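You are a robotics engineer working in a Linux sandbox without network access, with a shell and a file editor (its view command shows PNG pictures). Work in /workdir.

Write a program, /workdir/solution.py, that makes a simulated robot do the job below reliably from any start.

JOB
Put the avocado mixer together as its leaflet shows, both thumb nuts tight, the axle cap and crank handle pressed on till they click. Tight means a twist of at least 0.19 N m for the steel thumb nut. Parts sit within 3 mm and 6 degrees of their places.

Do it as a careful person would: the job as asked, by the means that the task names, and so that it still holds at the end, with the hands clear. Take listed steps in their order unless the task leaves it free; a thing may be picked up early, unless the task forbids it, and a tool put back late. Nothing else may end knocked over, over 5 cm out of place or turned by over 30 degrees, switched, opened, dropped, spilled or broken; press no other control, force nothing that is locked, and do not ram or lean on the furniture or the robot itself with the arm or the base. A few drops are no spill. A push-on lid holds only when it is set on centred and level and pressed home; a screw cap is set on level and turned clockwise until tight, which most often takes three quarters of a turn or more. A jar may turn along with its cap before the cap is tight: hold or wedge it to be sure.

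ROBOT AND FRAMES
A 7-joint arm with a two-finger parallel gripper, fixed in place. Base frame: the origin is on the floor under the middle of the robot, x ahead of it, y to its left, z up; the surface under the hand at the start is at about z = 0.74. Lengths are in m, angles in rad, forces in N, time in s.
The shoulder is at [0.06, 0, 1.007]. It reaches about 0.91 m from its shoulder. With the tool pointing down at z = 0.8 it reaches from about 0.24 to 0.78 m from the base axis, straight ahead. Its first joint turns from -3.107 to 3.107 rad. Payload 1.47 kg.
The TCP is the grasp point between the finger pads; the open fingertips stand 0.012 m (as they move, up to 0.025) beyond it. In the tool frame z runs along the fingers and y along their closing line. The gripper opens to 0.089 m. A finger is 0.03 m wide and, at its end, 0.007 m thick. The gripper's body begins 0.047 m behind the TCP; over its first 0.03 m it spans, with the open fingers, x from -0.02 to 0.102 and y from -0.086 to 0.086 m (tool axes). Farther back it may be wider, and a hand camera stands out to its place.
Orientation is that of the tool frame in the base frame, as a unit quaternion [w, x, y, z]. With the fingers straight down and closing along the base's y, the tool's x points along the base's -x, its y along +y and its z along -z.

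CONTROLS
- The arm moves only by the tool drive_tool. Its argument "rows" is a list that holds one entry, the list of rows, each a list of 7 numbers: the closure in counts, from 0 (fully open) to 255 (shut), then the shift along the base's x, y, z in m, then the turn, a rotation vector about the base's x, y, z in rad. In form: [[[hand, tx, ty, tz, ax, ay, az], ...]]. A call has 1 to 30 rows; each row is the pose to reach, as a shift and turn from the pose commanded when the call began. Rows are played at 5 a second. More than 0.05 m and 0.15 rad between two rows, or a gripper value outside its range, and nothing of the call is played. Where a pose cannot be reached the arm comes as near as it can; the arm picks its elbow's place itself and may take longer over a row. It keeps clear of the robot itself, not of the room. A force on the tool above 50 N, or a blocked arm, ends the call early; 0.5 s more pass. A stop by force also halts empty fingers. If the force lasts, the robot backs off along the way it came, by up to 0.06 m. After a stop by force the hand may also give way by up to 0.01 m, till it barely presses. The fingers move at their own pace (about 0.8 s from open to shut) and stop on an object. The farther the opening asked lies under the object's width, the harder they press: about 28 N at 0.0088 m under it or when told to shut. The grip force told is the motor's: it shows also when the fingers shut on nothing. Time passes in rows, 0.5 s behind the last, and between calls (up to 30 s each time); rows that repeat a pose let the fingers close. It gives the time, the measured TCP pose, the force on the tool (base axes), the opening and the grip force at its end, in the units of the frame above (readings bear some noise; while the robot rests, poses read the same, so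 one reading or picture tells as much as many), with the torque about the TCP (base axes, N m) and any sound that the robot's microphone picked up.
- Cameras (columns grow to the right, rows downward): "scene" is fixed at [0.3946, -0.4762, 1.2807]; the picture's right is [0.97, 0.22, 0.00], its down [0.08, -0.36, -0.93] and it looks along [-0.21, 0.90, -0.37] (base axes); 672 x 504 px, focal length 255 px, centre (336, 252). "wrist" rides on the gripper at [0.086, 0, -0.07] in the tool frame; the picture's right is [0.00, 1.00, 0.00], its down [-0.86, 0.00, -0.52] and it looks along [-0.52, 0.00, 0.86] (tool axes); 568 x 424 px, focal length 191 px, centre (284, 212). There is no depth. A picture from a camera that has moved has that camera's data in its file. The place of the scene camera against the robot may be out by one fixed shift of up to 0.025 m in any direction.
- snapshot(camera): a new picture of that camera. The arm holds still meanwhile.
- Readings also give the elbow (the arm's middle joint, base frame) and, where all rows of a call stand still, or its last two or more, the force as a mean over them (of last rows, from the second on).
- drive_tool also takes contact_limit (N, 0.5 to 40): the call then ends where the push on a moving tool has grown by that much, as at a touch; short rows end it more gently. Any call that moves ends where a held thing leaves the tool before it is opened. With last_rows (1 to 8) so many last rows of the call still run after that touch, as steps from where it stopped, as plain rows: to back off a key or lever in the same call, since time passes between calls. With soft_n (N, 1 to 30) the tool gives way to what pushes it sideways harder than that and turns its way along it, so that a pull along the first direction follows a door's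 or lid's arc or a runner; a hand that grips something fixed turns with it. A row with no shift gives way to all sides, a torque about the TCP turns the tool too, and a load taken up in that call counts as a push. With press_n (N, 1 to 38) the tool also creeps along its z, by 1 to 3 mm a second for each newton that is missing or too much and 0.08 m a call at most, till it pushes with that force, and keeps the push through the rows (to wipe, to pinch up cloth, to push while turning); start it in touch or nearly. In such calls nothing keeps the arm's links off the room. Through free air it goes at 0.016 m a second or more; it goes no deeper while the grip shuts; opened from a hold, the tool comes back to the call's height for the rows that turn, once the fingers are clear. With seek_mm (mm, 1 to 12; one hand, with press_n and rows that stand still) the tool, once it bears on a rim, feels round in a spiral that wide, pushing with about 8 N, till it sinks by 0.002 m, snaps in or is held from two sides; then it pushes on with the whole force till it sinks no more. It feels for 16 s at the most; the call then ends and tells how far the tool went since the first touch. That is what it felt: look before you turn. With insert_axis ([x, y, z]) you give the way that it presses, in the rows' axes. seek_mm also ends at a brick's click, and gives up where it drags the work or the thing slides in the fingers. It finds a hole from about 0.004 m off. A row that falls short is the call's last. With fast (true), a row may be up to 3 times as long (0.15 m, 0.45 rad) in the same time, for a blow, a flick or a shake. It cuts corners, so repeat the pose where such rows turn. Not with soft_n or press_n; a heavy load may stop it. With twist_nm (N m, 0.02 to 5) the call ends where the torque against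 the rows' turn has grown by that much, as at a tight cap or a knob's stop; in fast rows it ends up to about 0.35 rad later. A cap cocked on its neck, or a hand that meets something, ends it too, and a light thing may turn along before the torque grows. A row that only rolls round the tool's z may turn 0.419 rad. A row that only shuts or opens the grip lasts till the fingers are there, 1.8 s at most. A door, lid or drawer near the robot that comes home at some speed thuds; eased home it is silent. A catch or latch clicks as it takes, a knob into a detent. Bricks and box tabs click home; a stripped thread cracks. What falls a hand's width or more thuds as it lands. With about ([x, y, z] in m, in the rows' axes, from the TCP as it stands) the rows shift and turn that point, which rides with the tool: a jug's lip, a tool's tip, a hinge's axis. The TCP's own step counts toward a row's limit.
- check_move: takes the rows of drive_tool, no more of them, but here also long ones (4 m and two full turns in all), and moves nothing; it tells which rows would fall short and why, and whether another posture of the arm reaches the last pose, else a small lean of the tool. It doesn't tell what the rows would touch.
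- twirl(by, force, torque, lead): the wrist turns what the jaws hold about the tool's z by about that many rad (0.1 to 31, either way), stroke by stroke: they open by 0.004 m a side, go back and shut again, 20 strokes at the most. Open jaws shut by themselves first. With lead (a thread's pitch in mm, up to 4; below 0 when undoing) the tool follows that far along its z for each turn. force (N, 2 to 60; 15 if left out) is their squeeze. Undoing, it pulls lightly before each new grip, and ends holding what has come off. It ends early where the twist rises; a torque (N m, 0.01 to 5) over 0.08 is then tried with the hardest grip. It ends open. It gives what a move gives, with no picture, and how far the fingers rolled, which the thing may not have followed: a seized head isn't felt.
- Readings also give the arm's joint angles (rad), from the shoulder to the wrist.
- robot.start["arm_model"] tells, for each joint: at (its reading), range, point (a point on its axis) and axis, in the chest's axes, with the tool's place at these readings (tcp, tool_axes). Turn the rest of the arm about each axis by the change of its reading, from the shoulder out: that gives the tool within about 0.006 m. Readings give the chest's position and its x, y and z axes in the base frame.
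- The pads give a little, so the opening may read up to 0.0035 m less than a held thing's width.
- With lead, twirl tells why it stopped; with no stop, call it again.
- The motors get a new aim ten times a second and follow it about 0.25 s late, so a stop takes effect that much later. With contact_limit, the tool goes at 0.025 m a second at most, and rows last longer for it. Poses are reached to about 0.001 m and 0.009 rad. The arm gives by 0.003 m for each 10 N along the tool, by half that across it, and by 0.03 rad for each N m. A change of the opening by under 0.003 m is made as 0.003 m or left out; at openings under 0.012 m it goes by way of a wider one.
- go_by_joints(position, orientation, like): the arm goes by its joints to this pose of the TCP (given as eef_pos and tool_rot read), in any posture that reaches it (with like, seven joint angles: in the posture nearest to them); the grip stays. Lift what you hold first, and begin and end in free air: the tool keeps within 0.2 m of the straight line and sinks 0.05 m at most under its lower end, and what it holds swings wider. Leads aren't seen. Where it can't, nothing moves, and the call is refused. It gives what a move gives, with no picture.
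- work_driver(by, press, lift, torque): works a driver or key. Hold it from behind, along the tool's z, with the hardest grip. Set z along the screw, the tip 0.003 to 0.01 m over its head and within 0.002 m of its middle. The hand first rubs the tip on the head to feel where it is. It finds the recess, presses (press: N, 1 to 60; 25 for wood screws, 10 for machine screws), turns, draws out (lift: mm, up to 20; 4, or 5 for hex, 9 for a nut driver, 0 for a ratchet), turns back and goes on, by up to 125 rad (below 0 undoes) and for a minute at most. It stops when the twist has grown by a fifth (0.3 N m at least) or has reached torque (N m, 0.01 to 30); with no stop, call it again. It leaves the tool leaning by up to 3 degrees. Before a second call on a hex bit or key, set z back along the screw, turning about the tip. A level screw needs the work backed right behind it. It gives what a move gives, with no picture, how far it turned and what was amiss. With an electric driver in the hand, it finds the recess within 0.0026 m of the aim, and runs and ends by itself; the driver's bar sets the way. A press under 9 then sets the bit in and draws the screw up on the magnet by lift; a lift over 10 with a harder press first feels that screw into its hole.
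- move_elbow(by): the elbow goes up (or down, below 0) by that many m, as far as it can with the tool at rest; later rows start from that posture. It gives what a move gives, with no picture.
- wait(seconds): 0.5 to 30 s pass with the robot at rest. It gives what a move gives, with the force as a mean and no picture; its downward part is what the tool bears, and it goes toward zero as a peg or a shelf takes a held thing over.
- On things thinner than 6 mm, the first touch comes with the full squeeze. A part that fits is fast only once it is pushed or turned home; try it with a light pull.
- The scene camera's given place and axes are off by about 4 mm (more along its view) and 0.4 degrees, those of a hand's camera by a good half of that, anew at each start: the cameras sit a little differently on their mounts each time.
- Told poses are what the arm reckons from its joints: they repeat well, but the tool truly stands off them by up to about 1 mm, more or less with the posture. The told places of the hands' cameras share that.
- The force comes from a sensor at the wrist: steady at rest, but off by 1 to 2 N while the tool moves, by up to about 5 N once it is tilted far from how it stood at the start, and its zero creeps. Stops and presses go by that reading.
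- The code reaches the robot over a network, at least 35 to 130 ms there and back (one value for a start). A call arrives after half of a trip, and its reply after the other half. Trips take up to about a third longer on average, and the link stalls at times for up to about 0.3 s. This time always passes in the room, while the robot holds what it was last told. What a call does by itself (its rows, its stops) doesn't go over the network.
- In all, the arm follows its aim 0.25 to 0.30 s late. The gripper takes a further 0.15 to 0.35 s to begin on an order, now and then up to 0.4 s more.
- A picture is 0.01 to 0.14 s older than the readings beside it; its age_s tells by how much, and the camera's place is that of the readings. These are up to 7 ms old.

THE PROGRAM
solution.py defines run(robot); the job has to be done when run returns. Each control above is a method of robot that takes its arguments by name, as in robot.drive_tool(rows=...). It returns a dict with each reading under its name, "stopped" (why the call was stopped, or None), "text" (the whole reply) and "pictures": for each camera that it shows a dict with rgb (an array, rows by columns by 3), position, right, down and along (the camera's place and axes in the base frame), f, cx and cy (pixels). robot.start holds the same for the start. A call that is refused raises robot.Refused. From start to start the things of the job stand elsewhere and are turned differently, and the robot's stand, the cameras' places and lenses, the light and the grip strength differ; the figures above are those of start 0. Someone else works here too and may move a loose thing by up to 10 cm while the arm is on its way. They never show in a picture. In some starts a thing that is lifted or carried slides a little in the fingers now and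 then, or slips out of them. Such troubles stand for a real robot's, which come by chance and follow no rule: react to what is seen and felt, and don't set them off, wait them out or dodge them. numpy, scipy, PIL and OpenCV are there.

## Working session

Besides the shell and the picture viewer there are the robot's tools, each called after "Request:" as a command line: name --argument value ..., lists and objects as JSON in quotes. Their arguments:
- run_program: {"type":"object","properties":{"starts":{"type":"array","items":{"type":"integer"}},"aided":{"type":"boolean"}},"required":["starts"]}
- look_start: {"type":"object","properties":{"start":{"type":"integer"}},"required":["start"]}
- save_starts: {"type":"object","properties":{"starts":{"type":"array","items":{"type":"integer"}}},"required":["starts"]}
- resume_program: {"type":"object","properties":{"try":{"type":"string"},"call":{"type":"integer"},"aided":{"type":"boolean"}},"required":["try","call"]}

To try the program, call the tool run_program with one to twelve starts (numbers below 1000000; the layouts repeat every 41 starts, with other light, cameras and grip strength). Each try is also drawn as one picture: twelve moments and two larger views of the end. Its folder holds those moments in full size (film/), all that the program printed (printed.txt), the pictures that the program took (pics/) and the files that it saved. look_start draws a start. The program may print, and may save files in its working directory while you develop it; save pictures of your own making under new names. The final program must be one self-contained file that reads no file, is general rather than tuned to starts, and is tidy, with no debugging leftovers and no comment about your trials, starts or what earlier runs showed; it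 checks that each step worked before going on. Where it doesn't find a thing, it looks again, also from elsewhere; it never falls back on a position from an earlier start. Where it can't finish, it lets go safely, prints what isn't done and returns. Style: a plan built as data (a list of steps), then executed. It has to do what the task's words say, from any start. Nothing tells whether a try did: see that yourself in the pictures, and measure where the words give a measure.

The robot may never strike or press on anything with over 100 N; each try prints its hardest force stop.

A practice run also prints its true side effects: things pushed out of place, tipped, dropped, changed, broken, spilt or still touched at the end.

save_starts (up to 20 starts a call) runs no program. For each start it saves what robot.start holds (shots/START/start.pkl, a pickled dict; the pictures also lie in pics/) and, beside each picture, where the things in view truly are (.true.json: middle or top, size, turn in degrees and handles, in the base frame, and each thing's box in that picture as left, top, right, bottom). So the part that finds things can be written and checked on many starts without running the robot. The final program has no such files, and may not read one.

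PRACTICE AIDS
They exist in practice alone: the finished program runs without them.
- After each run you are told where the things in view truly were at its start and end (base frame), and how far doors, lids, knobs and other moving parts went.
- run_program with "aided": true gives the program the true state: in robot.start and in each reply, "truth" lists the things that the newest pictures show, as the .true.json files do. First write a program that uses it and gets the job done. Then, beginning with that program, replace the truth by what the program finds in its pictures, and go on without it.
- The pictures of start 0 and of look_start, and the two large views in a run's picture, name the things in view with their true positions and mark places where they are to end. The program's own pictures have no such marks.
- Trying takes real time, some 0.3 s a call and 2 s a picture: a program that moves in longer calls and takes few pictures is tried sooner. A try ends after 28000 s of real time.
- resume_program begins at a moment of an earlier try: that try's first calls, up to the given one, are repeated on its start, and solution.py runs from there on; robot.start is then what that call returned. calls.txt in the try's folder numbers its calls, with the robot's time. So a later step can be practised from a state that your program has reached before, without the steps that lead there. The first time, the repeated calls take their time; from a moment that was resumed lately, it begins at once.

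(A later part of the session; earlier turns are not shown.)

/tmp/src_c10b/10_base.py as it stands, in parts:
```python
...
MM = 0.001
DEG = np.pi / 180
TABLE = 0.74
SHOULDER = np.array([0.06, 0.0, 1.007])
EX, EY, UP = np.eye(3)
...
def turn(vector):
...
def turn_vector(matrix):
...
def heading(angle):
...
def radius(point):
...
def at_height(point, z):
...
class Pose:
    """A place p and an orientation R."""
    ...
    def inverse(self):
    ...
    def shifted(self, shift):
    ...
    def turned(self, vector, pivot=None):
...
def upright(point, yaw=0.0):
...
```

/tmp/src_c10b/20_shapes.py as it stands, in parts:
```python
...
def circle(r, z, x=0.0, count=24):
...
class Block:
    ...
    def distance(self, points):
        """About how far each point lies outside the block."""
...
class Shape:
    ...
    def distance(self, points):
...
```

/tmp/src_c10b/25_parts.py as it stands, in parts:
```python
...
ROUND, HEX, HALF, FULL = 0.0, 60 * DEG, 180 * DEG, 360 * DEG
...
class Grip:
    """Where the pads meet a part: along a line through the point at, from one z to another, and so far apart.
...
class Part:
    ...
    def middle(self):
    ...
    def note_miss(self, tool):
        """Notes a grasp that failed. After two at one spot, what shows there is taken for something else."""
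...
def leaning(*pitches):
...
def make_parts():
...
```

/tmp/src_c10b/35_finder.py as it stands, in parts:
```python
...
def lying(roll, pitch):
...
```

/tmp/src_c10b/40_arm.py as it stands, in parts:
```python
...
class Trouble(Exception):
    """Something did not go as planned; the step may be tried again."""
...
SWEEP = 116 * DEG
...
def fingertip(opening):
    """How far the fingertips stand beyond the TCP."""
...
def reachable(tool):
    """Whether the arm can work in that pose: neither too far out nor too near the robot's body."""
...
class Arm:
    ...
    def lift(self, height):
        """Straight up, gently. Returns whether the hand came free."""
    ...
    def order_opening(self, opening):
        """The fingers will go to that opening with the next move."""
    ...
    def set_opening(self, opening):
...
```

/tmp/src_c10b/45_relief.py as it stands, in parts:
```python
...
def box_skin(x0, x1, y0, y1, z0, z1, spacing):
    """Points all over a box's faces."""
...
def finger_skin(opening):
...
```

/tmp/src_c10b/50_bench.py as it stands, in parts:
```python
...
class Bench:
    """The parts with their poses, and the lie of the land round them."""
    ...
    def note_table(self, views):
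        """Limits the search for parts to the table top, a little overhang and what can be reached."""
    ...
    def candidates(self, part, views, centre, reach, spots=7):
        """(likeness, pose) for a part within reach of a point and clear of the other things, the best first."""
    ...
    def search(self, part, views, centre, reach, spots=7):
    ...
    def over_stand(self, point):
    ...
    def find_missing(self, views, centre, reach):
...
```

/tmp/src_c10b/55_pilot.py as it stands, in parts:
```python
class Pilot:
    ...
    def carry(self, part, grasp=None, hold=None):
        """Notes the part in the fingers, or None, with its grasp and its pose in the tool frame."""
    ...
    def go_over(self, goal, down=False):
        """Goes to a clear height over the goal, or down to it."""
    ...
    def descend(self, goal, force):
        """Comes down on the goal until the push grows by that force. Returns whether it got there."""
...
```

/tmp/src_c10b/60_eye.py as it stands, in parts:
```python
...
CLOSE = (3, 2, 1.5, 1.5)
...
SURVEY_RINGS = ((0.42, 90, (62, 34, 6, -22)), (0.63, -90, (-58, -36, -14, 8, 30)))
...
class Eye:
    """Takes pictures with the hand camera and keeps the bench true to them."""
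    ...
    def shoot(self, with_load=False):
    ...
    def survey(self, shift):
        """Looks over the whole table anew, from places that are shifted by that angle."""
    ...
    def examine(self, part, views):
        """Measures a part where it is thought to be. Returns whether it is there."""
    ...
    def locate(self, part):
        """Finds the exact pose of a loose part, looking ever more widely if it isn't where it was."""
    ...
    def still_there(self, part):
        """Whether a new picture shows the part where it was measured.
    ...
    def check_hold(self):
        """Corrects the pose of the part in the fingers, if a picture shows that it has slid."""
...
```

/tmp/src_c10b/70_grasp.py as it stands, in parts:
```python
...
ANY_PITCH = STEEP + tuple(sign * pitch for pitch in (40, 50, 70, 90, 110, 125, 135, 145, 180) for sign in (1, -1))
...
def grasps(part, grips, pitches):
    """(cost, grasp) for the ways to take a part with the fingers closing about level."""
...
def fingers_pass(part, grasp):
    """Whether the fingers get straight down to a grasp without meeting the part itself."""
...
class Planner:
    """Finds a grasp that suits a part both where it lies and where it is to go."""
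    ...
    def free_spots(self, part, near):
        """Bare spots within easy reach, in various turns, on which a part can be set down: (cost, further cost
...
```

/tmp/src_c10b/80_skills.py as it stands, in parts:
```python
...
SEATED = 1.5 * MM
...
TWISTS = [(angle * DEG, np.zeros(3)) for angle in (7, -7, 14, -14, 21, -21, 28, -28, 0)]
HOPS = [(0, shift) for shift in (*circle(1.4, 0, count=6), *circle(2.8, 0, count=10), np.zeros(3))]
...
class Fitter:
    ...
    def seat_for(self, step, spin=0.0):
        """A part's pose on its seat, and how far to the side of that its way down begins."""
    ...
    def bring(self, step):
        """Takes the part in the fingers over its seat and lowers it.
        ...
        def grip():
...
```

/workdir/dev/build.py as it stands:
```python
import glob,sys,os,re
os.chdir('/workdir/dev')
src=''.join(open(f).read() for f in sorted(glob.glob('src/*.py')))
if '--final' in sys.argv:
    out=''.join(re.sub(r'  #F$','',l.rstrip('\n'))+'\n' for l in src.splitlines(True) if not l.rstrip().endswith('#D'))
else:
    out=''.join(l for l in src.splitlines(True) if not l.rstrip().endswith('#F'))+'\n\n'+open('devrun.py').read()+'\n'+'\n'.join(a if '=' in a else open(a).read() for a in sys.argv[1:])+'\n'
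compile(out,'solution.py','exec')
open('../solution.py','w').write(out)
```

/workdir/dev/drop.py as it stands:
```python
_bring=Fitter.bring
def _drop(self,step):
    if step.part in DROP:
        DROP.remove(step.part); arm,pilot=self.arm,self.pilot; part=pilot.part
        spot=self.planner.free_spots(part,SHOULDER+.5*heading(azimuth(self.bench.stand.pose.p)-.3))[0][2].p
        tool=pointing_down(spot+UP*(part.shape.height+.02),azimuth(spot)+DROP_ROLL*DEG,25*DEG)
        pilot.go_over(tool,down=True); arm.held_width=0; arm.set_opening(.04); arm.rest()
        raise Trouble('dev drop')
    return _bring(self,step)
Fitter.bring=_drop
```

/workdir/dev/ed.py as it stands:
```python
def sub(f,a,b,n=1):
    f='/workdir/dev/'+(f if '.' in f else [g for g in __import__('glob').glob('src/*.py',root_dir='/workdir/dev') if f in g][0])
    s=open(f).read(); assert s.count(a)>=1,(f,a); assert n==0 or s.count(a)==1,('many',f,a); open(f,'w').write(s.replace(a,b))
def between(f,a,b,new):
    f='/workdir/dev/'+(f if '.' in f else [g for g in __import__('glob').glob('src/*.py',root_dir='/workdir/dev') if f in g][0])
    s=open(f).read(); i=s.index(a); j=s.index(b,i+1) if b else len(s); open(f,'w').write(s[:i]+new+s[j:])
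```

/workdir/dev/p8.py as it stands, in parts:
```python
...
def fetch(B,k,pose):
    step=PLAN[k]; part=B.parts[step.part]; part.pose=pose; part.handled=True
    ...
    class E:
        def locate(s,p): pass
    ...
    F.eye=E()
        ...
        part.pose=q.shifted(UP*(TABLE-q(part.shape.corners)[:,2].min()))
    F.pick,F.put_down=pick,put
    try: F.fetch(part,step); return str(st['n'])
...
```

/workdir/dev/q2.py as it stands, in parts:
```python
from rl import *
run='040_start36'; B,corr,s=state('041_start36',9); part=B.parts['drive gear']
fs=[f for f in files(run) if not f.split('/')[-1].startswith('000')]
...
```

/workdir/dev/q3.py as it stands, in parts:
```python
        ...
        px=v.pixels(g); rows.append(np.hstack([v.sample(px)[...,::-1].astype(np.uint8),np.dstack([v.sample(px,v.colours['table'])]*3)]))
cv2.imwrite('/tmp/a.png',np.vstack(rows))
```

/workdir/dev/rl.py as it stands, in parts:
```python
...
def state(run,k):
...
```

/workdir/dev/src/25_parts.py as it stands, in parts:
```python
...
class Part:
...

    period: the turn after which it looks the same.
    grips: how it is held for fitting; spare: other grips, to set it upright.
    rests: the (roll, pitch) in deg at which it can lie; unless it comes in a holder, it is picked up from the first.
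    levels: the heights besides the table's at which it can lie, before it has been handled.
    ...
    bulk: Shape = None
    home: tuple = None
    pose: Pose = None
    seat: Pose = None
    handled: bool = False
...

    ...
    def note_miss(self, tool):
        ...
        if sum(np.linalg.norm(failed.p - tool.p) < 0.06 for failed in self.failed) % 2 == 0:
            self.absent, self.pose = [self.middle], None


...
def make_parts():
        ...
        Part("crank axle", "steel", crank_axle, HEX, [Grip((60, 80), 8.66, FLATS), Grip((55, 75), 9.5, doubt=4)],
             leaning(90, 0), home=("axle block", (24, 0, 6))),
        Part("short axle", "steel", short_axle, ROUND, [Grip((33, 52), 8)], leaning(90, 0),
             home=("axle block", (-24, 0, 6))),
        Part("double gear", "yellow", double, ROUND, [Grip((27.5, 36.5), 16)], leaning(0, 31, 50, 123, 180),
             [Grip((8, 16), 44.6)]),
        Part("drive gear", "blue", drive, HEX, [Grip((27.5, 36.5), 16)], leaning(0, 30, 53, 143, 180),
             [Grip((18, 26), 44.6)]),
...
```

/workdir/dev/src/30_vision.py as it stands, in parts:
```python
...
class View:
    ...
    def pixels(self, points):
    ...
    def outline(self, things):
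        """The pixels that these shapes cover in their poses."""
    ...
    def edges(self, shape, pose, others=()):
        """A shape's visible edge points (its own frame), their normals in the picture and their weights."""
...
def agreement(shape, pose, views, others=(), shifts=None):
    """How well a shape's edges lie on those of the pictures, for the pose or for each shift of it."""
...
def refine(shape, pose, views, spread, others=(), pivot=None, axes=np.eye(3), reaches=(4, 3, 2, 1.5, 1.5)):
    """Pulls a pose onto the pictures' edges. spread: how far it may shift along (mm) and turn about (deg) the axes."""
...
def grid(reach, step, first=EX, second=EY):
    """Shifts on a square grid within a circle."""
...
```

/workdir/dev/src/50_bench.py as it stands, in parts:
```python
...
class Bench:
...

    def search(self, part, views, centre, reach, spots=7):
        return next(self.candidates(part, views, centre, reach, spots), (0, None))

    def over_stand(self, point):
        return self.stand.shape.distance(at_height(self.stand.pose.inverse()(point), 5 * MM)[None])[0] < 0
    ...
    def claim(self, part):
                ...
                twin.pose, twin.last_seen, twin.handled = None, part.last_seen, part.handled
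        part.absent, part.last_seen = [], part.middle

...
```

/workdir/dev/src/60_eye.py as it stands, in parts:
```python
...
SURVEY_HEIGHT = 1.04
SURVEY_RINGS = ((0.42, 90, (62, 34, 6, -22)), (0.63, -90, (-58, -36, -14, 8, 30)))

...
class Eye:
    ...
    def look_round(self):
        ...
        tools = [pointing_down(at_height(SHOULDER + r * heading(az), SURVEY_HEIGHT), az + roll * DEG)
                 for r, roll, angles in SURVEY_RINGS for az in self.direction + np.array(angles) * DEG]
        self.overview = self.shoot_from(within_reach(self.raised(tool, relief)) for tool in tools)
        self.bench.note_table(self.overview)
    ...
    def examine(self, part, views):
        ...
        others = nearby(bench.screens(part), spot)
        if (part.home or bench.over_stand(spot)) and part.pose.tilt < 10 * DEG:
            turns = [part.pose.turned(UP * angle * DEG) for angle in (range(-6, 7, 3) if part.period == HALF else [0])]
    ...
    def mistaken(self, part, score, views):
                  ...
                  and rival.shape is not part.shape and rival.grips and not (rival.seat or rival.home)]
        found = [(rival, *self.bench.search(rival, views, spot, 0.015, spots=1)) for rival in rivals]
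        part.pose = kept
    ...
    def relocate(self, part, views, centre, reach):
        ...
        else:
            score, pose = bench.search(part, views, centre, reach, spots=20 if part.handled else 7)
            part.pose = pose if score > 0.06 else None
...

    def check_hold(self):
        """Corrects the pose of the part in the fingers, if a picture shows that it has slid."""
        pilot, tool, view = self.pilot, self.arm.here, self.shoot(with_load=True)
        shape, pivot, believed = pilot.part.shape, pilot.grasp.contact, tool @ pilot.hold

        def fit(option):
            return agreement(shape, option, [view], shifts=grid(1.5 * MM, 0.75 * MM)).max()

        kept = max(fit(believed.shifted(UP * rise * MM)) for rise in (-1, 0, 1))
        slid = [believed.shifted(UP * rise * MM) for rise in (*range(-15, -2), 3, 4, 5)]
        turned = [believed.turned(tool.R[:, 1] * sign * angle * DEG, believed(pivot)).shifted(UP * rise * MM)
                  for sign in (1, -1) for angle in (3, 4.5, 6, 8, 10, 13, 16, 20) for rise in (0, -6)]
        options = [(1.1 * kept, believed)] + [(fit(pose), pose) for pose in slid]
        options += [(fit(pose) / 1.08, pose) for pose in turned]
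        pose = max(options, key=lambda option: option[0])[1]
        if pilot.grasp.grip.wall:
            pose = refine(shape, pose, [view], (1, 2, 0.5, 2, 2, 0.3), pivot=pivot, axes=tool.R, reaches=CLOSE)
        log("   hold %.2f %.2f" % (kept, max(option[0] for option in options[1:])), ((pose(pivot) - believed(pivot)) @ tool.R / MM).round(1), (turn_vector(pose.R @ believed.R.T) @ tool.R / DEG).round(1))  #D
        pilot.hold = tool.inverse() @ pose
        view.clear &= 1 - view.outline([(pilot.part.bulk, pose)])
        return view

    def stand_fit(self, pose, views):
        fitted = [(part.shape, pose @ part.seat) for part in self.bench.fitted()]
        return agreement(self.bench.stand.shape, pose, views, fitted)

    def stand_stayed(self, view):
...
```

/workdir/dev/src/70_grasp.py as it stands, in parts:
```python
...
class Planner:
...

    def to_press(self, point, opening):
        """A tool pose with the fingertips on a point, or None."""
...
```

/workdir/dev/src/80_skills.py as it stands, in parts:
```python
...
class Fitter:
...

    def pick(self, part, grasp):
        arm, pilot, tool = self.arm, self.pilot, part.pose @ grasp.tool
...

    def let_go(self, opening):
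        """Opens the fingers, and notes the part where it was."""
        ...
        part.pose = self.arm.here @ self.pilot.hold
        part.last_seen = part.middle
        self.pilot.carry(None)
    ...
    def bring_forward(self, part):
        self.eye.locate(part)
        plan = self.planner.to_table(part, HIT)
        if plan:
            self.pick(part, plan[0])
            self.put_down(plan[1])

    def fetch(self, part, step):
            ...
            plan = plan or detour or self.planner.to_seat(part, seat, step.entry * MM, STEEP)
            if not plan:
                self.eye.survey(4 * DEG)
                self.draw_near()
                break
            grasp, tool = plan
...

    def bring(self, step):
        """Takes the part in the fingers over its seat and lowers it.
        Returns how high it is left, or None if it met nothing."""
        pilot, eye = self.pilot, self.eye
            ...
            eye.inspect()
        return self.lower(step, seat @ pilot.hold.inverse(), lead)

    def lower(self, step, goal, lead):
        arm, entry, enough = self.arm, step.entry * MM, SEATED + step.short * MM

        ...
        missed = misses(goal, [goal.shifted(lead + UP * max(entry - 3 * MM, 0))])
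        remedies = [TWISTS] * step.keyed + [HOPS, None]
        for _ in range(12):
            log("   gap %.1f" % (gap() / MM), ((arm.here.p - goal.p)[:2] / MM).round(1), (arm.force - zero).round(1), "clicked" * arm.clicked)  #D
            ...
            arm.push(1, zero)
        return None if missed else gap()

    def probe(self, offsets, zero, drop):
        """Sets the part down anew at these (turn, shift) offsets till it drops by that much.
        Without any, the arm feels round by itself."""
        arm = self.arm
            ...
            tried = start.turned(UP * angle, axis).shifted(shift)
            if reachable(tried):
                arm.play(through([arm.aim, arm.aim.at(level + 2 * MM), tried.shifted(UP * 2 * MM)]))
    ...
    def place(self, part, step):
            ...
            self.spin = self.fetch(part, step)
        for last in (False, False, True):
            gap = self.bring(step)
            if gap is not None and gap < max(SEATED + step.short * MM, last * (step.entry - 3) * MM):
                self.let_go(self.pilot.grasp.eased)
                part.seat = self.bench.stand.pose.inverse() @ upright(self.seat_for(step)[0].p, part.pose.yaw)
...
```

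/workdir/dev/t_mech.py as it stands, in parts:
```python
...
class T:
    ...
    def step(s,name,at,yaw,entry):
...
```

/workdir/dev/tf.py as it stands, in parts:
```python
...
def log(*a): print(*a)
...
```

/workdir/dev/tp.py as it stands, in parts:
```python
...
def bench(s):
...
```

View /workdir/runs/041_start35/pics/000_scene.png

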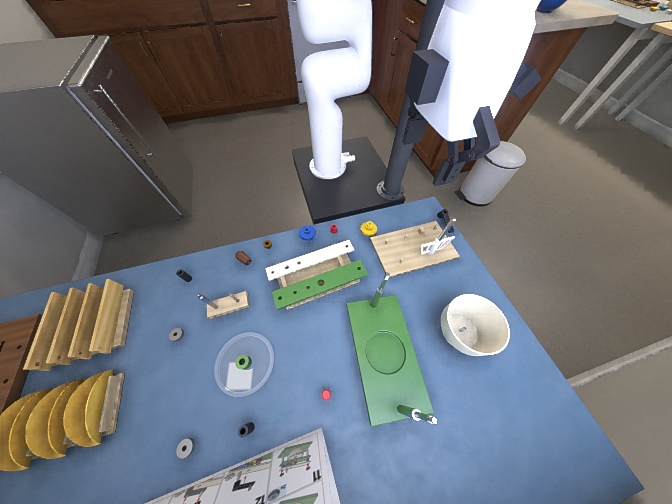

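```bash
cd /workdir/dev && cat > e_tmp.py <<'EOF'
from ed import *
# A
between('eye','    def check_hold(self):','    def stand_fit','''    def check_hold(self):
        """Corrects the pose of the part in the fingers, if it has slid or turned.
        Edges behind the part can mislead, so a change is judged from a second height as well."""
        pilot, arm, tool = self.pilot, self.arm, self.arm.here
        shape, pivot, believed = pilot.part.shape, pilot.grasp.contact, tool @ pilot.hold
        options = [(1.1, believed.shifted(UP * rise * MM)) for rise in (-1, 0, 1)]
        options += [(1, believed.shifted(UP * rise * MM)) for rise in (*range(-15, -2), 3, 4, 5)]
        options += [(0.925, believed.turned(tool.R[:, 1] * sign * angle * DEG, believed(pivot)).shifted(UP * rise * MM))
                    for sign in (1, -1) for angle in (3, 4.5, 6, 8, 10, 13, 16, 20) for rise in (0, -6)]
        holds, scores = [(bias, tool.inverse() @ pose) for bias, pose in options], 0
        for again in (False, True):
            view, shifts = self.shoot(with_load=True), grid(1.5 * MM, 0.75 * MM)
            scores += np.array([bias * agreement(shape, arm.here @ hold, [view], shifts=shifts).max()
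                                for bias, hold in holds])
            log("   hold %.2f %.2f" % (scores[:3].max() / 1.1 / (1 + again), scores[3:].max() / (1 + again)), *[(((q(pivot) - believed(pivot)) @ tool.R / MM).round(1), (turn_vector(q.R @ believed.R.T) @ tool.R / DEG).round(1)) for q in [options[3 + scores[3:].argmax()][1]]][0], "again" * again)  #D
            if again or scores.argmax() < 3:
                break
            arm.lift(0.025)
        pose = arm.here @ (holds[scores.argmax()][1] if scores.argmax() >= 3 else pilot.hold)
        if pilot.grasp.grip.wall:
            pose = refine(shape, pose, [view], (1, 2, 0.5, 2, 2, 0.3), pivot=pivot, axes=tool.R, reaches=CLOSE)
        pilot.hold = arm.here.inverse() @ pose
        view.clear &= 1 - view.outline([(pilot.part.bulk, pose)])
        return view

''')
sub('skills','''    def bring(self, step):
        """Takes the part in the fingers over its seat and lowers it.
''','''    def bring(self, step, again):
        """Takes the part in the fingers over its seat and lowers it.
''')
sub('skills','''        return self.lower(step, seat @ pilot.hold.inverse(), lead)

    def lower(self, step, goal, lead):
''','''        remedies = [TWISTS] * step.keyed + [HOPS] + [None] * (again or not pilot.part.home)
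        return self.lower(step, seat @ pilot.hold.inverse(), lead, remedies)

    def lower(self, step, goal, lead, remedies):
''')
sub('skills','''        remedies = [TWISTS] * step.keyed + [HOPS, None]
''','')
sub('skills','''        return None if missed else gap()
''','''        return None if missed or gap() < -12 * MM else gap()
''')
sub('skills','''        Without any, the arm feels round by itself."""''','''        Without any, the arm feels round by itself, which can lever a shaft out of the fingers."""''')
sub('skills','if reachable(tried):','if not angle or reachable(tried):')
sub('skills','''        for last in (False, False, True):
            gap = self.bring(step)
            if gap is not None and gap < max(SEATED + step.short * MM, last * (step.entry - 3) * MM):
''','''        for tries in range(3):
            gap = self.bring(step, again=tries > 0)
            if gap is not None and gap < max(SEATED + step.short * MM, (tries == 2) * (step.entry - 3) * MM):
''')
sub('drop.py','def _drop(self,step):','def _drop(self,step,again):')
sub('drop.py','return _bring(self,step)','return _bring(self,step,again)')
# B
between('bench','    def search(self','    def over_stand','''    def search(self, part, views, centre, reach, spots=(7, 30)):
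        """The best (likeness, pose) at so many of the spots that show its colour, or at more if that is a poor one."""
        for count in spots:
            best = next(self.candidates(part, views, centre, reach, count), (0, None))
            if best[0] > 0.2:
                break
        return best

''')
sub('eye','spot, 0.015, spots=1))','spot, 0.015, spots=[1]))')
sub('eye','spots=20 if part.handled else 7)','spots=(20 if part.handled else 7, 30))')
sub('eye','SURVEY_RINGS = ((0.42, 90, (62, 34, 6, -22)), (0.63, -90, (-58, -36, -14, 8, 30)))','SURVEY_RINGS = ((0.42, 90, (62, -22), 4), (0.63, -90, (-58, 30), 5))')
sub('eye','''                 for r, roll, angles in SURVEY_RINGS for az in self.direction + np.array(angles) * DEG]
''','''                 for r, roll, ends, count in SURVEY_RINGS
                 for az in np.linspace(*np.clip(self.direction + np.array(ends) * DEG, -SWEEP, SWEEP), count)]
''')
sub('eye','if (part.home or bench.over_stand(spot)) and part.pose.tilt < 10 * DEG:','if (part.home or (part.handled and bench.over_stand(spot))) and part.pose.tilt < 10 * DEG:')
sub('bench','part.absent, part.last_seen = [], part.middle','part.last_seen = part.middle')
sub('parts','self.absent, self.pose = [self.middle], None','self.absent, self.pose = [*self.absent, self.middle], None')
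sub('skills','''            if not plan:
                self.eye.survey(4 * DEG)
''','''            if not plan:
                part.note_miss(part.pose)
                self.eye.survey(4 * DEG)
''')
# C
sub('parts','leaning(0, 31, 50, 123, 180)','leaning(0, 31, 50, 90, 123, 180)')
sub('parts','leaning(0, 30, 53, 143, 180)','leaning(0, 30, 53, 90, 143, 180)')
# D
between('skills','    def pick(self, part, grasp):','    def let_go','''    def close_on(self, part, grasp):
        """Shuts the fingers on a part. Returns the part's pose in the tool frame."""
        arm, pilot, tool = self.arm, self.pilot, part.pose @ grasp.tool
        arm.order_opening(grasp.opened)
        pilot.go_over(tool)
        if not self.eye.still_there(part):
            raise Trouble("it has been moved")
        if not pilot.descend(tool, 5) and np.linalg.norm(arm.here.p - tool.p) > 2.5 * MM:
            part.note_miss(tool)
            raise Trouble("the fingers met something on their way down")
        miss = (tool.p - arm.here.p) @ tool.R * (1, 0, 1)
        arm.set_opening(0)
        log("   picked w %.1f" % (arm.opening / MM), (miss / MM).round(1), arm.force.round(1))  #D
        if not max(grasp.width - 4 * MM, 2 * MM) < arm.opening < grasp.width + 3 * MM:
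            arm.set_opening(grasp.opened)
            part.note_miss(tool)
            raise Trouble("the fingers did not close on it as they should")
        return grasp.tool.inverse().shifted(miss)

    def pick(self, part, grasp):
        self.pilot.carry(part, grasp, self.close_on(part, grasp))
        part.failed.append(part.pose @ grasp.tool)
        part.pose, part.absent, part.handled, self.arm.clicked = None, [], True, False
        if not self.arm.lift(0.028):
            raise Trouble("it does not come up")
        part.failed.pop()

    def tell_ends(self, part):
        """The ends of a fallen shaft look alike, so one is pinched to feel whether it is the thin one."""
        poses = [part.pose, part.pose.turned(UP * HALF, part.middle)]
        for part.pose, other in (poses, poses[::-1]):
            grasp = self.planner.to_pinch(part, part.thin_end)
            if grasp:
                self.close_on(part, grasp)
                part.pose = part.pose if self.arm.opening < grasp.width + 0.4 * MM else other
                self.arm.set_opening(grasp.opened)
                self.arm.lift(0.03)
                return

''')
sub('skills','''            self.eye.locate(part)
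            seat = self.seat_for(step)[0]
''','''            self.eye.locate(part)
            if part.thin_end and part.pose.tilt > 45 * DEG:
                self.tell_ends(part)
            seat = self.seat_for(step)[0]
''')
sub('grasp','''    def to_press(self''','''    def to_pinch(self, part, grip):
        """A grasp on a part that stays where it is, or None."""
        plan = self.plan(part, [grip], ANY_PITCH, lambda grasp: [(0, part.pose @ grasp.tool)], 0.035, False)[1]
        return plan and plan[0]

    def to_press(self''')
sub('parts','''    grips: how it is held for fitting; spare: other grips, to set it upright.
''','''    grips: how it is held for fitting; spare: other grips, to set it upright; thin_end: the one that tells its ends.
''')
sub('parts','''    home: tuple = None
    pose:''','''    home: tuple = None
    thin_end: Grip = None
    pose:''')
sub('parts','''leaning(90, 0), home=("axle block", (24, 0, 6))),''','''leaning(90, 0), home=("axle block", (24, 0, 6)), thin_end=Grip((86, 91), 6)),''')
EOF
python e_tmp.py && python build.py && cat tf.py | head -30; cat src/45_relief.py
```

```text
from util import *
import glob,cv2,sys,time
exec(''.join(open(f).read() for f in sorted(glob.glob('src/*.py'))))
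from dimfit import overlay
def log(*a): print(*a)
MOUNT=Pose((.086,0,-.07),Rotation.from_matrix(np.array([[0,1,0],[-.857,0,-.515],[-.515,0,.857]]).T).as_matrix())
def views(run,op=.0888,pick=None):
    V=[]
    for f in sorted(glob.glob(f'../runs/{run}/pics/*wrist.png'))[pick or slice(None)]:
        p=load(f[:-4]); t=View(p).told@MOUNT.inverse(); V.append(View(p,Pose(),[(hand_shape(op),t)]))
    return V
TN={'stand':'mixer stand','bowl':'mixer bowl','paddle':'mashing paddle','bushing':'brass bushing','first sleeve':'spacer sleeve','second sleeve':'spacer sleeve','first nut':'steel thumb nut','second nut':'steel thumb nut','cap':'axle cap','handle':'crank handle'}
def centre(part,pose):
    c=pose(part.shape.corners); return (c.min(0)+c.max(0))/2
if __name__=='__main__':
  for s in map(int,sys.argv[1:]):
    T=pickle.load(open(f'../runs/009_start{s}/truth.pkl','rb')); V=views(f'009_start{s}'); P=make_parts()
    W=Chart(SHOULDER,1,.004); free=(W.shares(V,'table',[TABLE])[0]>.5).astype(np.uint8); free=cv2.morphologyEx(free,cv2.MORPH_OPEN,disc(2)); dist=cv2.distanceTransform(1-free,cv2.DIST_L2,3)*W.step
    allowed=lambda p:W.read(dist,p)<.07
    for part in P.values():
        if 'second' in part.name or part.home: continue
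        t0=time.time()
        G=matches(part,V,SHOULDER+.45*heading(55*DEG),.6,allowed,[],[TABLE+l*MM for l in part.levels]); G.sort(key=lambda g:-g[0]*g[1])
        tr=[np.array(t['centre']) for t in T if t['name']==TN.get(part.name,part.name)]
        if part.name=='stand':
            c,po=calibrate(part.shape,G[0][2],best_views(V,G[0][2].p,5))
            for v in V: v.pose=v.told@c
        print(s,part.name.ljust(13),'%.1fs'%(time.time()-t0),' '.join('%02.0f/%02.0f%s'%(100*a,100*b,'*%d'%(po.tilt/DEG) if any(np.linalg.norm((centre(part,po)-c)[:2])<.012 for c in tr) else '') for a,b,po in G[:7]),'' if tr else 'no truth')


# ---------------------------------------------------------------- room for the hand

def disc(r):
    return cv2.getStructuringElement(cv2.MORPH_ELLIPSE, (2 * r + 1, 2 * r + 1))


def box_skin(x0, x1, y0, y1, z0, z1, spacing):
    """Points all over a box's faces."""
    ticks = [np.linspace(a, b, int(np.ceil(abs(b - a) / spacing)) + 1) for a, b in ((x0, x1), (y0, y1), (z0, z1))]
    points = np.stack(np.meshgrid(*ticks), -1).reshape(-1, 3)
    return points[((points == (x0, y0, z0)) | (points == (x1, y1, z1))).any(1)] * MM


BODY_SKIN = np.vstack([box_skin(-29, 29, -54, 54, -120, -47, 9), box_skin(28, 112, -17, 17, -112, -64, 9),
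                       box_skin(-60, -28, -22, 22, -130, -83, 11), box_skin(-40, 40, -40, 40, -290, -120, 16)])


@functools.lru_cache(maxsize=100)
def finger_skin(opening):
    half, tip = opening / 2 / MM, fingertip(opening) / MM
    sections = ((0, 7, tip - 15, tip, 3.8), (0, 15, tip - 50, tip - 15, 5), (0, 32, tip - 62, tip - 45, 8),
                (0, 48, tip - 88, tip - 62, 8))
    return np.vstack([box_skin(-15, 15, side * (half + a), side * (half + b), z0, z1, spacing)
                      for side in (1, -1) for a, b, z0, z1, spacing in sections])


def hand_skin(*openings):
    return np.vstack([BODY_SKIN, *map(finger_skin, openings)])


def forearm_skin(tool):
    """Points under the wrist and the forearm, with the elbow up."""
    wrist = wrist_centre(tool)
    side = unit(np.cross(SHOULDER - wrist, UP))
    spine = wrist + np.arange(-0.03, 0.26, 0.03)[:, None] * forearm(wrist)
    return np.vstack([spine + 0.055 * (np.sin(a) * side - np.cos(a) * UP) for a in (-1.2, -0.6, 0, 0.6, 1.2)])


def footprint(corners):
    return cv2.convexHull(WORLD.cells(corners)[:, ::-1])


def distance_to(mask):
    return cv2.distanceTransform(np.uint8(mask == 0), cv2.DIST_L2, 5) * WORLD.step


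def covered(things):
    mask = np.zeros((WORLD.side, WORLD.side), np.uint8)
    for shape, pose in things:
        for block in shape.blocks:
            cv2.fillConvexPoly(mask, footprint(pose(np.vstack([block.low, block.high]))), 1)
    return mask


def sky(views, things, levels):
    """For each level, the cells through which some view sees bare table or one of the things."""
    empty = np.zeros((len(levels), WORLD.side, WORLD.side), bool)
    for view in views:
        bare = np.uint8(view.colours["table"] > 128) | cv2.dilate(view.outline(things), disc(2))
        bare = cv2.morphologyEx(bare * view.clear, cv2.MORPH_OPEN, disc(2))
        near = WORLD.nearness(view) > 0.65 ** -2
        for layer, level in zip(empty, levels):
            layer |= near & (WORLD.project(view, bare, TABLE + level) > 0)
    return empty


def table_top(views):
    """The cells within the outline of the blue table."""
    blue = cv2.morphologyEx(np.uint8(WORLD.shares(views, "table", [TABLE])[0] > 0.5), cv2.MORPH_OPEN, disc(3))
    _, labels, stats, _ = cv2.connectedComponentsWithStats(blue)
    areas = stats[1:, cv2.CC_STAT_AREA]
    top = np.zeros_like(blue)
    if len(areas):
        pieces = np.isin(labels, 1 + np.flatnonzero(areas > 0.1 * areas.max()))
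        cv2.fillConvexPoly(top, cv2.convexHull(cv2.findNonZero(np.uint8(pieces))), 1)
    return top > 0


def depth_behind(mask):
    """How far each cell of a mask lies behind the mask's edge, as seen from the robot."""
    half = WORLD.side // 2
    polar = cv2.warpPolar(np.uint8(mask), (half, 1440), (half, half), half, cv2.WARP_FILL_OUTLIERS)
    steps = np.arange(half, dtype=np.float32)
    runs = steps - np.maximum.accumulate(np.where(polar > 0, 0, steps), 1)
    back = cv2.WARP_INVERSE_MAP | cv2.WARP_FILL_OUTLIERS
    return WORLD.step * cv2.warpPolar(runs, mask.shape, (half, half), half, back)


def carve(views, things, top):
    """The heights of all that isn't among the things. What hides the table behind it is taken to lean back."""
    levels = np.array([0, 8, 16, 28, 45, 65, 90, 120, 160, 210, 270]) * MM
    heights, solid = np.zeros(top.shape, np.float32), top
    for empty, level in zip(sky(views, things, levels[:-1]), levels[1:]):
        solid = solid & ~empty
        heights[solid] = level
    heights = cv2.morphologyEx(heights, cv2.MORPH_OPEN, disc(1))
    return TABLE + np.minimum(heights, np.maximum(0.065, 1.8 * depth_behind(heights > 0)))


class Relief:
    """The heights on the table: of the known things exactly, and of everything grown by two margins."""

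    def __init__(self, things, ground):
        self.exact = np.full_like(ground, TABLE)
        tops = [pose(np.vstack([block.low, block.high])) for shape, pose in things for block in shape.blocks]
        for corners in sorted(tops, key=lambda points: points[:, 2].max()):
            cv2.fillConvexPoly(self.exact, footprint(corners), float(corners[:, 2].max()))
        self.near = np.maximum(cv2.dilate(self.exact, disc(2)), ground)
        self.wide = cv2.dilate(self.near, disc(7))
        self.ground = ground

    @staticmethod
    def depth(layer, points):
        """How far the deepest of the points lies under a layer's top."""
        return float((WORLD.read(layer, points) - points[:, 2]).max())

    def crowding(self, points):
        """Zero for points in the clear, about one for points close to something, ten or more where they hit it."""
        depths = [self.depth(layer, points) / MM for layer in (self.exact, self.ground, self.near, self.wide)]
        return float(np.clip(np.array(depths) / (1, 10, 4, 20), 0, (5, 6, 1.5, 1)) @ (10, 1, 1, 1))
```

```bash
cd /workdir/dev && cat > q4.py <<'EOF'
from rl import *
import tf; tf.log=log=lambda *a:None
def lie(part,rest,yaw,at):
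    p=Pose(R=turn(UP*yaw)@lying(*rest))
    return p.shifted(at_height(at,TABLE)-at_height(p(part.shape.middle),p(part.shape.corners)[:,2].min()))
B,c,s=state('041_start38',6); part=B.parts['crank axle']; P=Planner(B)
for at in [P.free_spots(part,B.stand.pose.p)[0][2].p,P.free_spots(part,B.stand.pose.p)[30][2].p]:
  for y in range(0,8,2):
    part.pose=lie(part,(0,90),y*45*DEG,at); part.handled=True
    g=P.to_pinch(part,part.thin_end)
    if g:
        f=g.tool(finger_skin(6*MM)); low=f[(part.pose(f)[:,2]<TABLE+.009)]
        print(y,'r %.2f'%radius(at),'pad from %.1f'%(low[:,2].min()/MM),'tip z %.1f'%((part.pose(f)[:,2].min()-TABLE)/MM),'lean %.0f'%(180-(part.pose@g.tool).tilt/DEG))
    else: print(y,None)
EOF
python q4.py
cat > q5.py <<'EOF'
# take_stock with and without escalation
from rl import *
import tf; tf.log=log=lambda *a:None
from multiprocessing import Pool
def one(run):
    cv2.setNumThreads(1)
    B0,corr,s=state(run,0); out=[]; res=[]
    V=[view(run,n,corr,.0888) for n in range(1,10)]
    srch=Bench.search
    for spots in ((7,),(7,30)):
        B=Bench(); B.note_table(V); sc={}
        def f(self,part,views,centre,reach,sp=None):
            r=srch(self,part,views,centre,reach,spots); sc[part.name]=r[0]; return r
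        Bench.search=f
        B.stand.pose=srch(B,B.stand,V,SHOULDER+.45*heading(s['direction']),.6)[1]
        t=time.process_time(); B.find_missing(V,SHOULDER+.45*heading(s['direction']),.6); res.append((B,sc,time.process_time()-t))
    Bench.search=srch
    (A,sa,ta),(B,sb,tb)=res
    for n in A.parts:
        a,b=A.parts[n],B.parts[n]
        if bool(a.pose)!=bool(b.pose) or (a.pose and np.linalg.norm(a.middle-b.middle)>.015):
            out.append('%s %.2f %s -> %.2f %s'%(n,sa.get(n,0),a.pose and a.middle[:2].round(2),sb.get(n,0),b.pose and b.middle[:2].round(2)))
    return run,'%.0f/%.0fs'%(ta,tb),{k:round(v,2) for k,v in sb.items() if v<.2},out
runs=[d.split('/')[-2] for p in('031','038','039','041') for d in sorted(glob.glob(f'/workdir/runs/{p}_*/state0.pkl'))]
with Pool(6) as p:
    for r in p.imap(one,runs): print(*r,flush=True)
EOF
nproc; timeout 560 python q5.py 2>&1 | cut -c1-260
```

```text
0 r 0.58 pad from 82.0 tip z 2.3 lean 0
2 r 0.58 pad from 83.0 tip z 1.3 lean 45
4 r 0.58 pad from 82.0 tip z 2.3 lean 0
6 r 0.58 pad from 82.0 tip z 2.3 lean 0
0 r 0.60 pad from 79.5 tip z 1.1 lean 55
2 r 0.60 pad from 82.0 tip z 2.3 lean 0
4 r 0.60 pad from 79.7 tip z 1.5 lean 35
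6 None
2
031_start20 17/17s {} []
031_start21 17/17s {} []
031_start22 17/17s {} []
031_start23 17/17s {} []
031_start24 17/17s {} []
031_start25 17/17s {} []
031_start26 18/19s {} []
031_start27 17/18s {} []
031_start28 18/19s {} []
031_start29 19/20s {} []
038_start10 19/20s {} []
038_start11 17/17s {} []
038_start24 18/17s {} []
038_start4 19/18s {} []
039_start42 18/17s {} []
039_start43 19/18s {} []
039_start46 17/16s {} []
039_start49 18/17s {} []
039_start50 19/19s {} []
039_start53 19/18s {} []
039_start54 19/18s {} []
039_start57 19/18s {} []
039_start59 19/19s {} []
039_start62 19/18s {} []
```

```bash
cd /workdir/dev && cat > q4.py <<'EOF'
from rl import *
import tf; tf.log=log=lambda *a:None
def lie(part,rest,yaw,at):
    p=Pose(R=turn(UP*yaw)@lying(*rest))
    return p.shifted(at_height(at,TABLE)-at_height(p(part.shape.middle),p(part.shape.corners)[:,2].min()))
part=make_parts()['crank axle']; part.pose=lie(part,(0,90),0,np.array([.5,0,0]))
for pitch in (90,70,50,45,110,125,135):
  for c,g in grasps(part,[part.thin_end],[pitch]):
    if fingers_pass(part,g) and abs((part.pose@g.tool).R[2,1])<.05:
        f=g.tool(box_skin(-15,15,3,3.1,10,fingertip(.006)/MM,.3)); hexa=part.shape.blocks[1].distance(f).min()
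        print(pitch,'cost %.1f'%c,'hex gap %.1f'%(hexa/MM),'tip z %.1f'%((part.pose(f)[:,2].min()-TABLE)/MM))
EOF
python q4.py; sed -i "s/^runs=.*/runs=sys.argv[1:]/; s/Pool(6)/Pool(2)/" q5.py; python q5.py 041_start35 041_start33 041_start36 041_start38
```

```text
90 cost 3.3 hex gap 2.0 tip z 2.3
90 cost 3.5 hex gap 4.0 tip z 2.3
70 cost 3.5 hex gap 1.8 tip z -5.6
70 cost 3.6 hex gap 3.7 tip z -6.3
50 cost 3.5 hex gap 0.4 tip z -5.6
50 cost 3.8 hex gap 0.4 tip z -1.1
50 cost 3.6 hex gap 0.4 tip z -10.1
50 cost 7.2 hex gap 0.4 tip z 1.5
50 cost 3.8 hex gap 2.7 tip z -12.7
50 cost 4.0 hex gap 4.2 tip z -14.0
50 cost 3.7 hex gap -0.6 tip z -5.3
50 cost 7.2 hex gap -0.6 tip z -0.8
50 cost 3.6 hex gap -0.6 tip z -9.8
50 cost 3.7 hex gap -0.6 tip z -12.4
45 cost 3.6 hex gap 0.7 tip z -6.4
45 cost 3.9 hex gap 0.8 tip z -1.5
45 cost 3.7 hex gap 0.8 tip z -11.4
45 cost 7.3 hex gap 0.8 tip z 1.3
45 cost 4.0 hex gap 3.0 tip z -14.2
45 cost 4.1 hex gap 4.4 tip z -15.6
45 cost 3.8 hex gap -0.5 tip z -6.3
45 cost 7.3 hex gap -0.4 tip z -1.3
45 cost 3.7 hex gap -0.5 tip z -11.2
45 cost 3.9 hex gap -0.4 tip z -14.1
110 cost 3.5 hex gap 0.7 tip z 0.5
110 cost 7.0 hex gap 3.8 tip z 1.8
110 cost 7.1 hex gap 3.6 tip z 1.6
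125 cost 7.1 hex gap 1.8 tip z 1.5
125 cost 7.2 hex gap 1.3 tip z -0.3
135 cost 7.3 hex gap 0.6 tip z 1.3
135 cost 7.3 hex gap 0.1 tip z -1.3
041_start35 15/24s {} ['crank arm 0.17 [0.11 0.49] -> 0.28 [-0.2   0.34]']
041_start33 16/17s {} []
041_start36 16/15s {} []
041_start38 15/16s {} []
```

```bash
cd /workdir/dev && cat > e_tmp.py <<'EOF'
from ed import *
sub('grasp','''        """A grasp on a part that stays where it is, or None."""
        plan = self.plan(part, [grip], ANY_PITCH, lambda grasp: [(0, part.pose @ grasp.tool)], 0.035, False)[1]
''','''        """A grasp from the side on a part that stays where it is, or None."""
        pitches = (90, -90, 125, -125)
        plan = self.plan(part, [grip], pitches, lambda grasp: [(0, part.pose @ grasp.tool)], 0.035, False)[1]
''')
sub('bench','if best[0] > 0.2:','if best[0] > 0.25:')
sub('p8.py','    F.pick,F.put_down=pick,put','    F.pick,F.put_down=pick,put; F.tell_ends=lambda p:None; F.draw_near=lambda:None')
EOF
python e_tmp.py && python build.py && timeout 500 python p8.py 041_start36 8 9 6 2>&1 | grep ^X
```

```text
X 8 double gear (0, 0) r 0.56 1
X 8 double gear (0, 31) r 0.56 1 1 1 1 1 1 1 1
X 8 double gear (0, 50) r 0.56 1 1 1 1 2 1 2 1
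X 8 double gear (0, 90) r 0.56 2 2 2 2 2 2 2 2
X 8 double gear (0, 123) r 0.56 2 2 2 2 3 3 3 3
X 8 double gear (0, 180) r 0.56 3
X 9 drive gear (0, 0) r 0.56 1
X 9 drive gear (0, 30) r 0.56 1 1 1 1 1 1 1 1
X 9 drive gear (0, 53) r 0.56 2 1 1 1 2 2 2 1
X 9 drive gear (0, 90) r 0.56 2 2 2 2 2 2 2 2
X 9 drive gear (0, 143) r 0.56 2 2 2 2 3 3 3 3
X 9 drive gear (0, 180) r 0.56 3
X 6 crank axle (0, 90) r 0.56 2 2 1 2 2 2 2 2
X 6 crank axle (0, 0) r 0.56 1
```

```bash
cd /workdir/dev && cat > q6.py <<'EOF'
from rl import *
import tf; tf.log=log=lambda *a:None
B,corr,s=state('041_start36',9); part=B.parts['drive gear']; at=part.middle; print(at.round(3))
V=[view('040_start36',n,corr,.02) for n in range(129,133)]
part.pose=None
for sc,p in itertools.islice(B.candidates(part,V,at,.15),4): print('%.2f'%sc,p(part.shape.middle).round(3),round(p.tilt/DEG))
E=Eye.__new__(Eye); E.bench=B
part.pose=B.search(part,V,at,.15)[1]
for vs in (V[:2],V[2:]):
    k=part.pose; print(E.examine(part,vs),part.middle.round(4),round(part.pose.tilt/DEG),round(part.fit,2)); 
ims=[]
for v in V:
    u=v.pixels(part.middle[None])[0].round().astype(int); im=v.smooth[...,::-1].astype(np.uint8).copy()
    pts=part.pose(part.shape.edges(part.pose.inverse()(v.pose.p))[0]); im=cv2.resize(im,None,fx=3,fy=3)
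    for q in v.pixels(pts): cv2.circle(im,(int(q[0]*3+1),int(q[1]*3+1)),1,(0,255,255),-1)
    ims.append(cv2.copyMakeBorder(im,150,150,150,150,0)[u[1]*3:u[1]*3+300,u[0]*3:u[0]*3+300])
cv2.imwrite('/tmp/a.png',np.hstack([i for i in ims if i.shape[:2]==(300,300)]))
EOF
python q6.py
```

```text
[ 0.496 -0.011  0.758]
0.34 [0.544 0.068 0.76 ] 90
0.16 [0.543 0.068 0.761] 89
0.13 [0.546 0.071 0.758] 138
0.09 [0.548 0.069 0.758] 27
True [0.5435 0.0679 0.7591] 91 0.38
True [0.5436 0.0681 0.7622] 90 0.42
```

View /tmp/a.png

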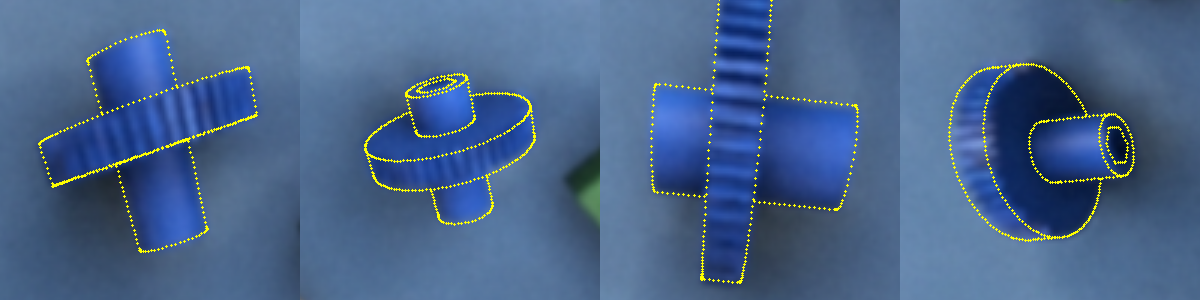

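```bash
cd /workdir/dev && cp -r src /tmp/src_c11a; grep -h "^== [567] " ../runs/041_start38/log.txt ../runs/041_start33/log.txt; python build.py 'DROP=["crank axle"]' DROP_ROLL=60 STOP=7 drop.py
```

```text
== 5 short axle call 256 t=483 cpu=62
== 6 crank axle call 276 t=516 cpu=64
== 7 small gear call 296 t=549 cpu=66
== 5 short axle call 218 t=378 cpu=43
```

Request:
resume_program --try "041_start38" --call 276 --aided true

```text
start 38: the program ran to its end; ended at 595 s after 46 calls; force stops 0; side effects: none; picture: runs/042_start38/film.png
truly, at the start (base frame, m): mixer stand middle [0.539, 0.497, 0.831], turned 52.0 degrees; mixer bowl middle [0.417, 0.625, 0.778], turned 45.0 degrees; splash guard middle [0.603, 0.319, 0.751], turned 136.0 degrees; mashing paddle middle [0.22, 0.513, 0.82], turned -45.0 degrees; gear deck middle [0.427, 0.289, 0.761], turned -43.0 degrees; top plate middle [0.377, 0.235, 0.758], turned -43.0 degrees; short axle middle [0.577, 0.162, 0.772], turned -53.0 degrees; crank axle middle [0.605, 0.123, 0.791], turned -53.0 degrees; brass bushing middle [0.451, 0.096, 0.749], turned -25.0 degrees; small gear middle [0.247, 0.665, 0.75], turned -103.0 degrees; double gear middle [0.221, 0.312, 0.758], turned -33.0 degrees; drive gear middle [0.126, 0.555, 0.758], turned -124.0 degrees; spacer sleeve middle [0.847, 0.148, 0.759], turned 52.0 degrees; spacer sleeve middle [0.365, 0.153, 0.759], turned 37.0 degrees; crank arm middle [0.096, 0.441, 0.755], turned 109.0 degrees; steel thumb nut middle [0.789, 0.231, 0.747], turned 32.0 degrees
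truly, at the end (base frame, m): mixer stand middle [0.461, 0.453, 0.831], turned -28.0 degrees; mixer bowl middle [0.46, 0.453, 0.788], turned -44.0 degrees; splash guard middle [0.46, 0.452, 0.831], turned 160.0 degrees; mashing paddle middle [0.46, 0.453, 0.824], turned -30.0 degrees; gear deck middle [0.461, 0.453, 0.858], turned -28.0 degrees; top plate middle [0.377, 0.235, 0.758], turned -43.0 degrees; short axle middle [0.489, 0.437, 0.88], turned 17.0 degrees; crank axle middle [0.517, 0.422, 0.899], turned 81.0 degrees; brass bushing middle [0.461, 0.453, 0.863], turned 7.0 degrees; small gear middle [0.247, 0.665, 0.75], turned -103.0 degrees; double gear middle [0.221, 0.312, 0.758], turned -33.0 degrees; drive gear middle [0.126, 0.555, 0.758], turned -124.0 degrees; spacer sleeve middle [0.847, 0.148, 0.759], turned 52.0 degrees; spacer sleeve middle [0.365, 0.153, 0.759], turned 37.0 degrees; crank arm middle [0.096, 0.441, 0.755], turned 109.0 degrees; steel thumb nut middle [0.789, 0.231, 0.747], turned 32.0 degrees
[crank axle c289]   TROUBLE dev drop
```

```bash
cd /workdir/dev && cut -c1-150 ../runs/042_start38/log.txt; python build.py STOP=7
```

```text
resumed /workdir/runs/041_start38/state6.pkl
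== 6 crank axle call 276 t=516 cpu=1
   located c280 p75 [0.606 0.122 0.792] r 0.56 fit 0.53 ERR [ 0.9 -1.1  0.5] tilt 0/0 dyaw -1.8
   plan crank axle 7 0.3 pitch 0 8.66 [ 0.  0. 70.] roll 23 -41
   there? 0.38 of 0.38, fit 0.53 [0.8 0.8 0. ]
   picked w 8.8 [-0.3  0.  -0.2] [-0.4 -0.   0.4]
     >> 287 out of reach, approached as far as the arm can row 1
  TROUBLE dev drop
   search crank axle 0.26
   located c298 p80 [0.559 0.261 0.745] r 0.56 fit 0.46 ERR [-0.6 -0.9  0.9] tilt 90/90 dyaw -24.6
   plan crank axle 4 4.9 pitch -90 6 [ 0.   0.  88.5] roll 68 68
   there? 0.48 of 0.48, fit 0.46 [ 0.  -1.6  0. ]
   picked w 5.5 [-0.7  0.  -0.3] [-0.3  0.1  0.5]
   plan crank axle 7 inf
   plan crank axle 13 14.6 pitch -45 9.5 [ 0.   0.  57.8] roll 65 -140
     >> 306 out of reach, approached as far as the arm can row 1
   there? 0.58 of 0.58, fit 0.46 [-0.8  0.   0. ]
   picked w 10.0 [-0.3 -0.  -0.3] [-0.4  0.1  0.8]
   hold 0.45 0.43 [0. 0. 0.] [  0. -20.   0.] 
   in hand c313 p83 ERR [ 0.7 -1.5  0.1] tilt 0/0 dyaw -19.4
   stand stayed? 0.55 of 0.55
   gap 0.5 [0.6 0.6] [0.5 0.4 1.2] 
   stand jump 0.2 fit 0.52
   seated? 0.39 0.36 [-1.3  0.1 -3.4] [-0.1  0.1  0.6] tilt 1.0
   seat c322 p85 ERR [ 1.4 -0.5 -0. ] tilt 0/0 dyaw -17.3 stand ERR [ 1.1 -0.7  0. ] tilt 0/0 dyaw -0.3
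== 7 small gear call 322 t=595 cpu=6
```

Request:
resume_program --try "041_start33" --call 218 --aided true

```text
start 33: the program ran to its end; ended at 443 s after 42 calls; force stops 0; side effects: none; picture: runs/043_start33/film.png
truly, at the start (base frame, m): mixer stand middle [0.536, 0.423, 0.831], turned -42.0 degrees; mixer bowl middle [0.439, 0.618, 0.778], turned -56.0 degrees; splash guard middle [0.717, 0.28, 0.751], turned -39.0 degrees; mashing paddle middle [0.255, 0.548, 0.82], turned -45.0 degrees; gear deck middle [0.461, 0.341, 0.761], turned -47.0 degrees; top plate middle [0.407, 0.29, 0.758], turned -47.0 degrees; short axle middle [0.597, 0.24, 0.772], turned -67.0 degrees; crank axle middle [0.616, 0.196, 0.791], turned -67.0 degrees; brass bushing middle [0.806, 0.225, 0.749], turned 49.0 degrees; small gear middle [0.327, 0.443, 0.76], turned 28.0 degrees; double gear middle [0.28, 0.29, 0.758], turned -33.0 degrees; drive gear middle [0.136, 0.464, 0.758], turned -27.0 degrees; spacer sleeve middle [0.348, 0.26, 0.759], turned 151.0 degrees; spacer sleeve middle [0.543, 0.104, 0.759], turned -71.0 degrees; crank arm middle [0.282, 0.669, 0.755], turned 147.0 degrees; steel thumb nut middle [0.517, 0.195, 0.747], turned 151.0 degrees
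truly, at the end (base frame, m): mixer stand middle [0.52, 0.423, 0.831], turned -45.0 degrees; mixer bowl middle [0.52, 0.424, 0.788], turned -177.0 degrees; splash guard middle [0.519, 0.423, 0.831], turned -24.0 degrees; mashing paddle middle [0.52, 0.424, 0.824], turned -45.0 degrees; gear deck middle [0.52, 0.423, 0.858], turned -45.0 degrees; top plate middle [0.407, 0.29, 0.758], turned -47.0 degrees; short axle middle [0.542, 0.4, 0.88], turned 15.0 degrees; crank axle middle [0.565, 0.378, 0.899], turned -106.0 degrees; brass bushing middle [0.52, 0.423, 0.863], turned 80.0 degrees; small gear middle [0.327, 0.443, 0.76], turned 28.0 degrees; double gear middle [0.28, 0.29, 0.758], turned -33.0 degrees; drive gear middle [0.136, 0.464, 0.758], turned -27.0 degrees; spacer sleeve middle [0.348, 0.26, 0.759], turned 151.0 degrees; spacer sleeve middle [0.543, 0.104, 0.759], turned -71.0 degrees; crank arm middle [0.282, 0.669, 0.755], turned 147.0 degrees; steel thumb nut middle [0.517, 0.195, 0.747], turned 151.0 degrees
```

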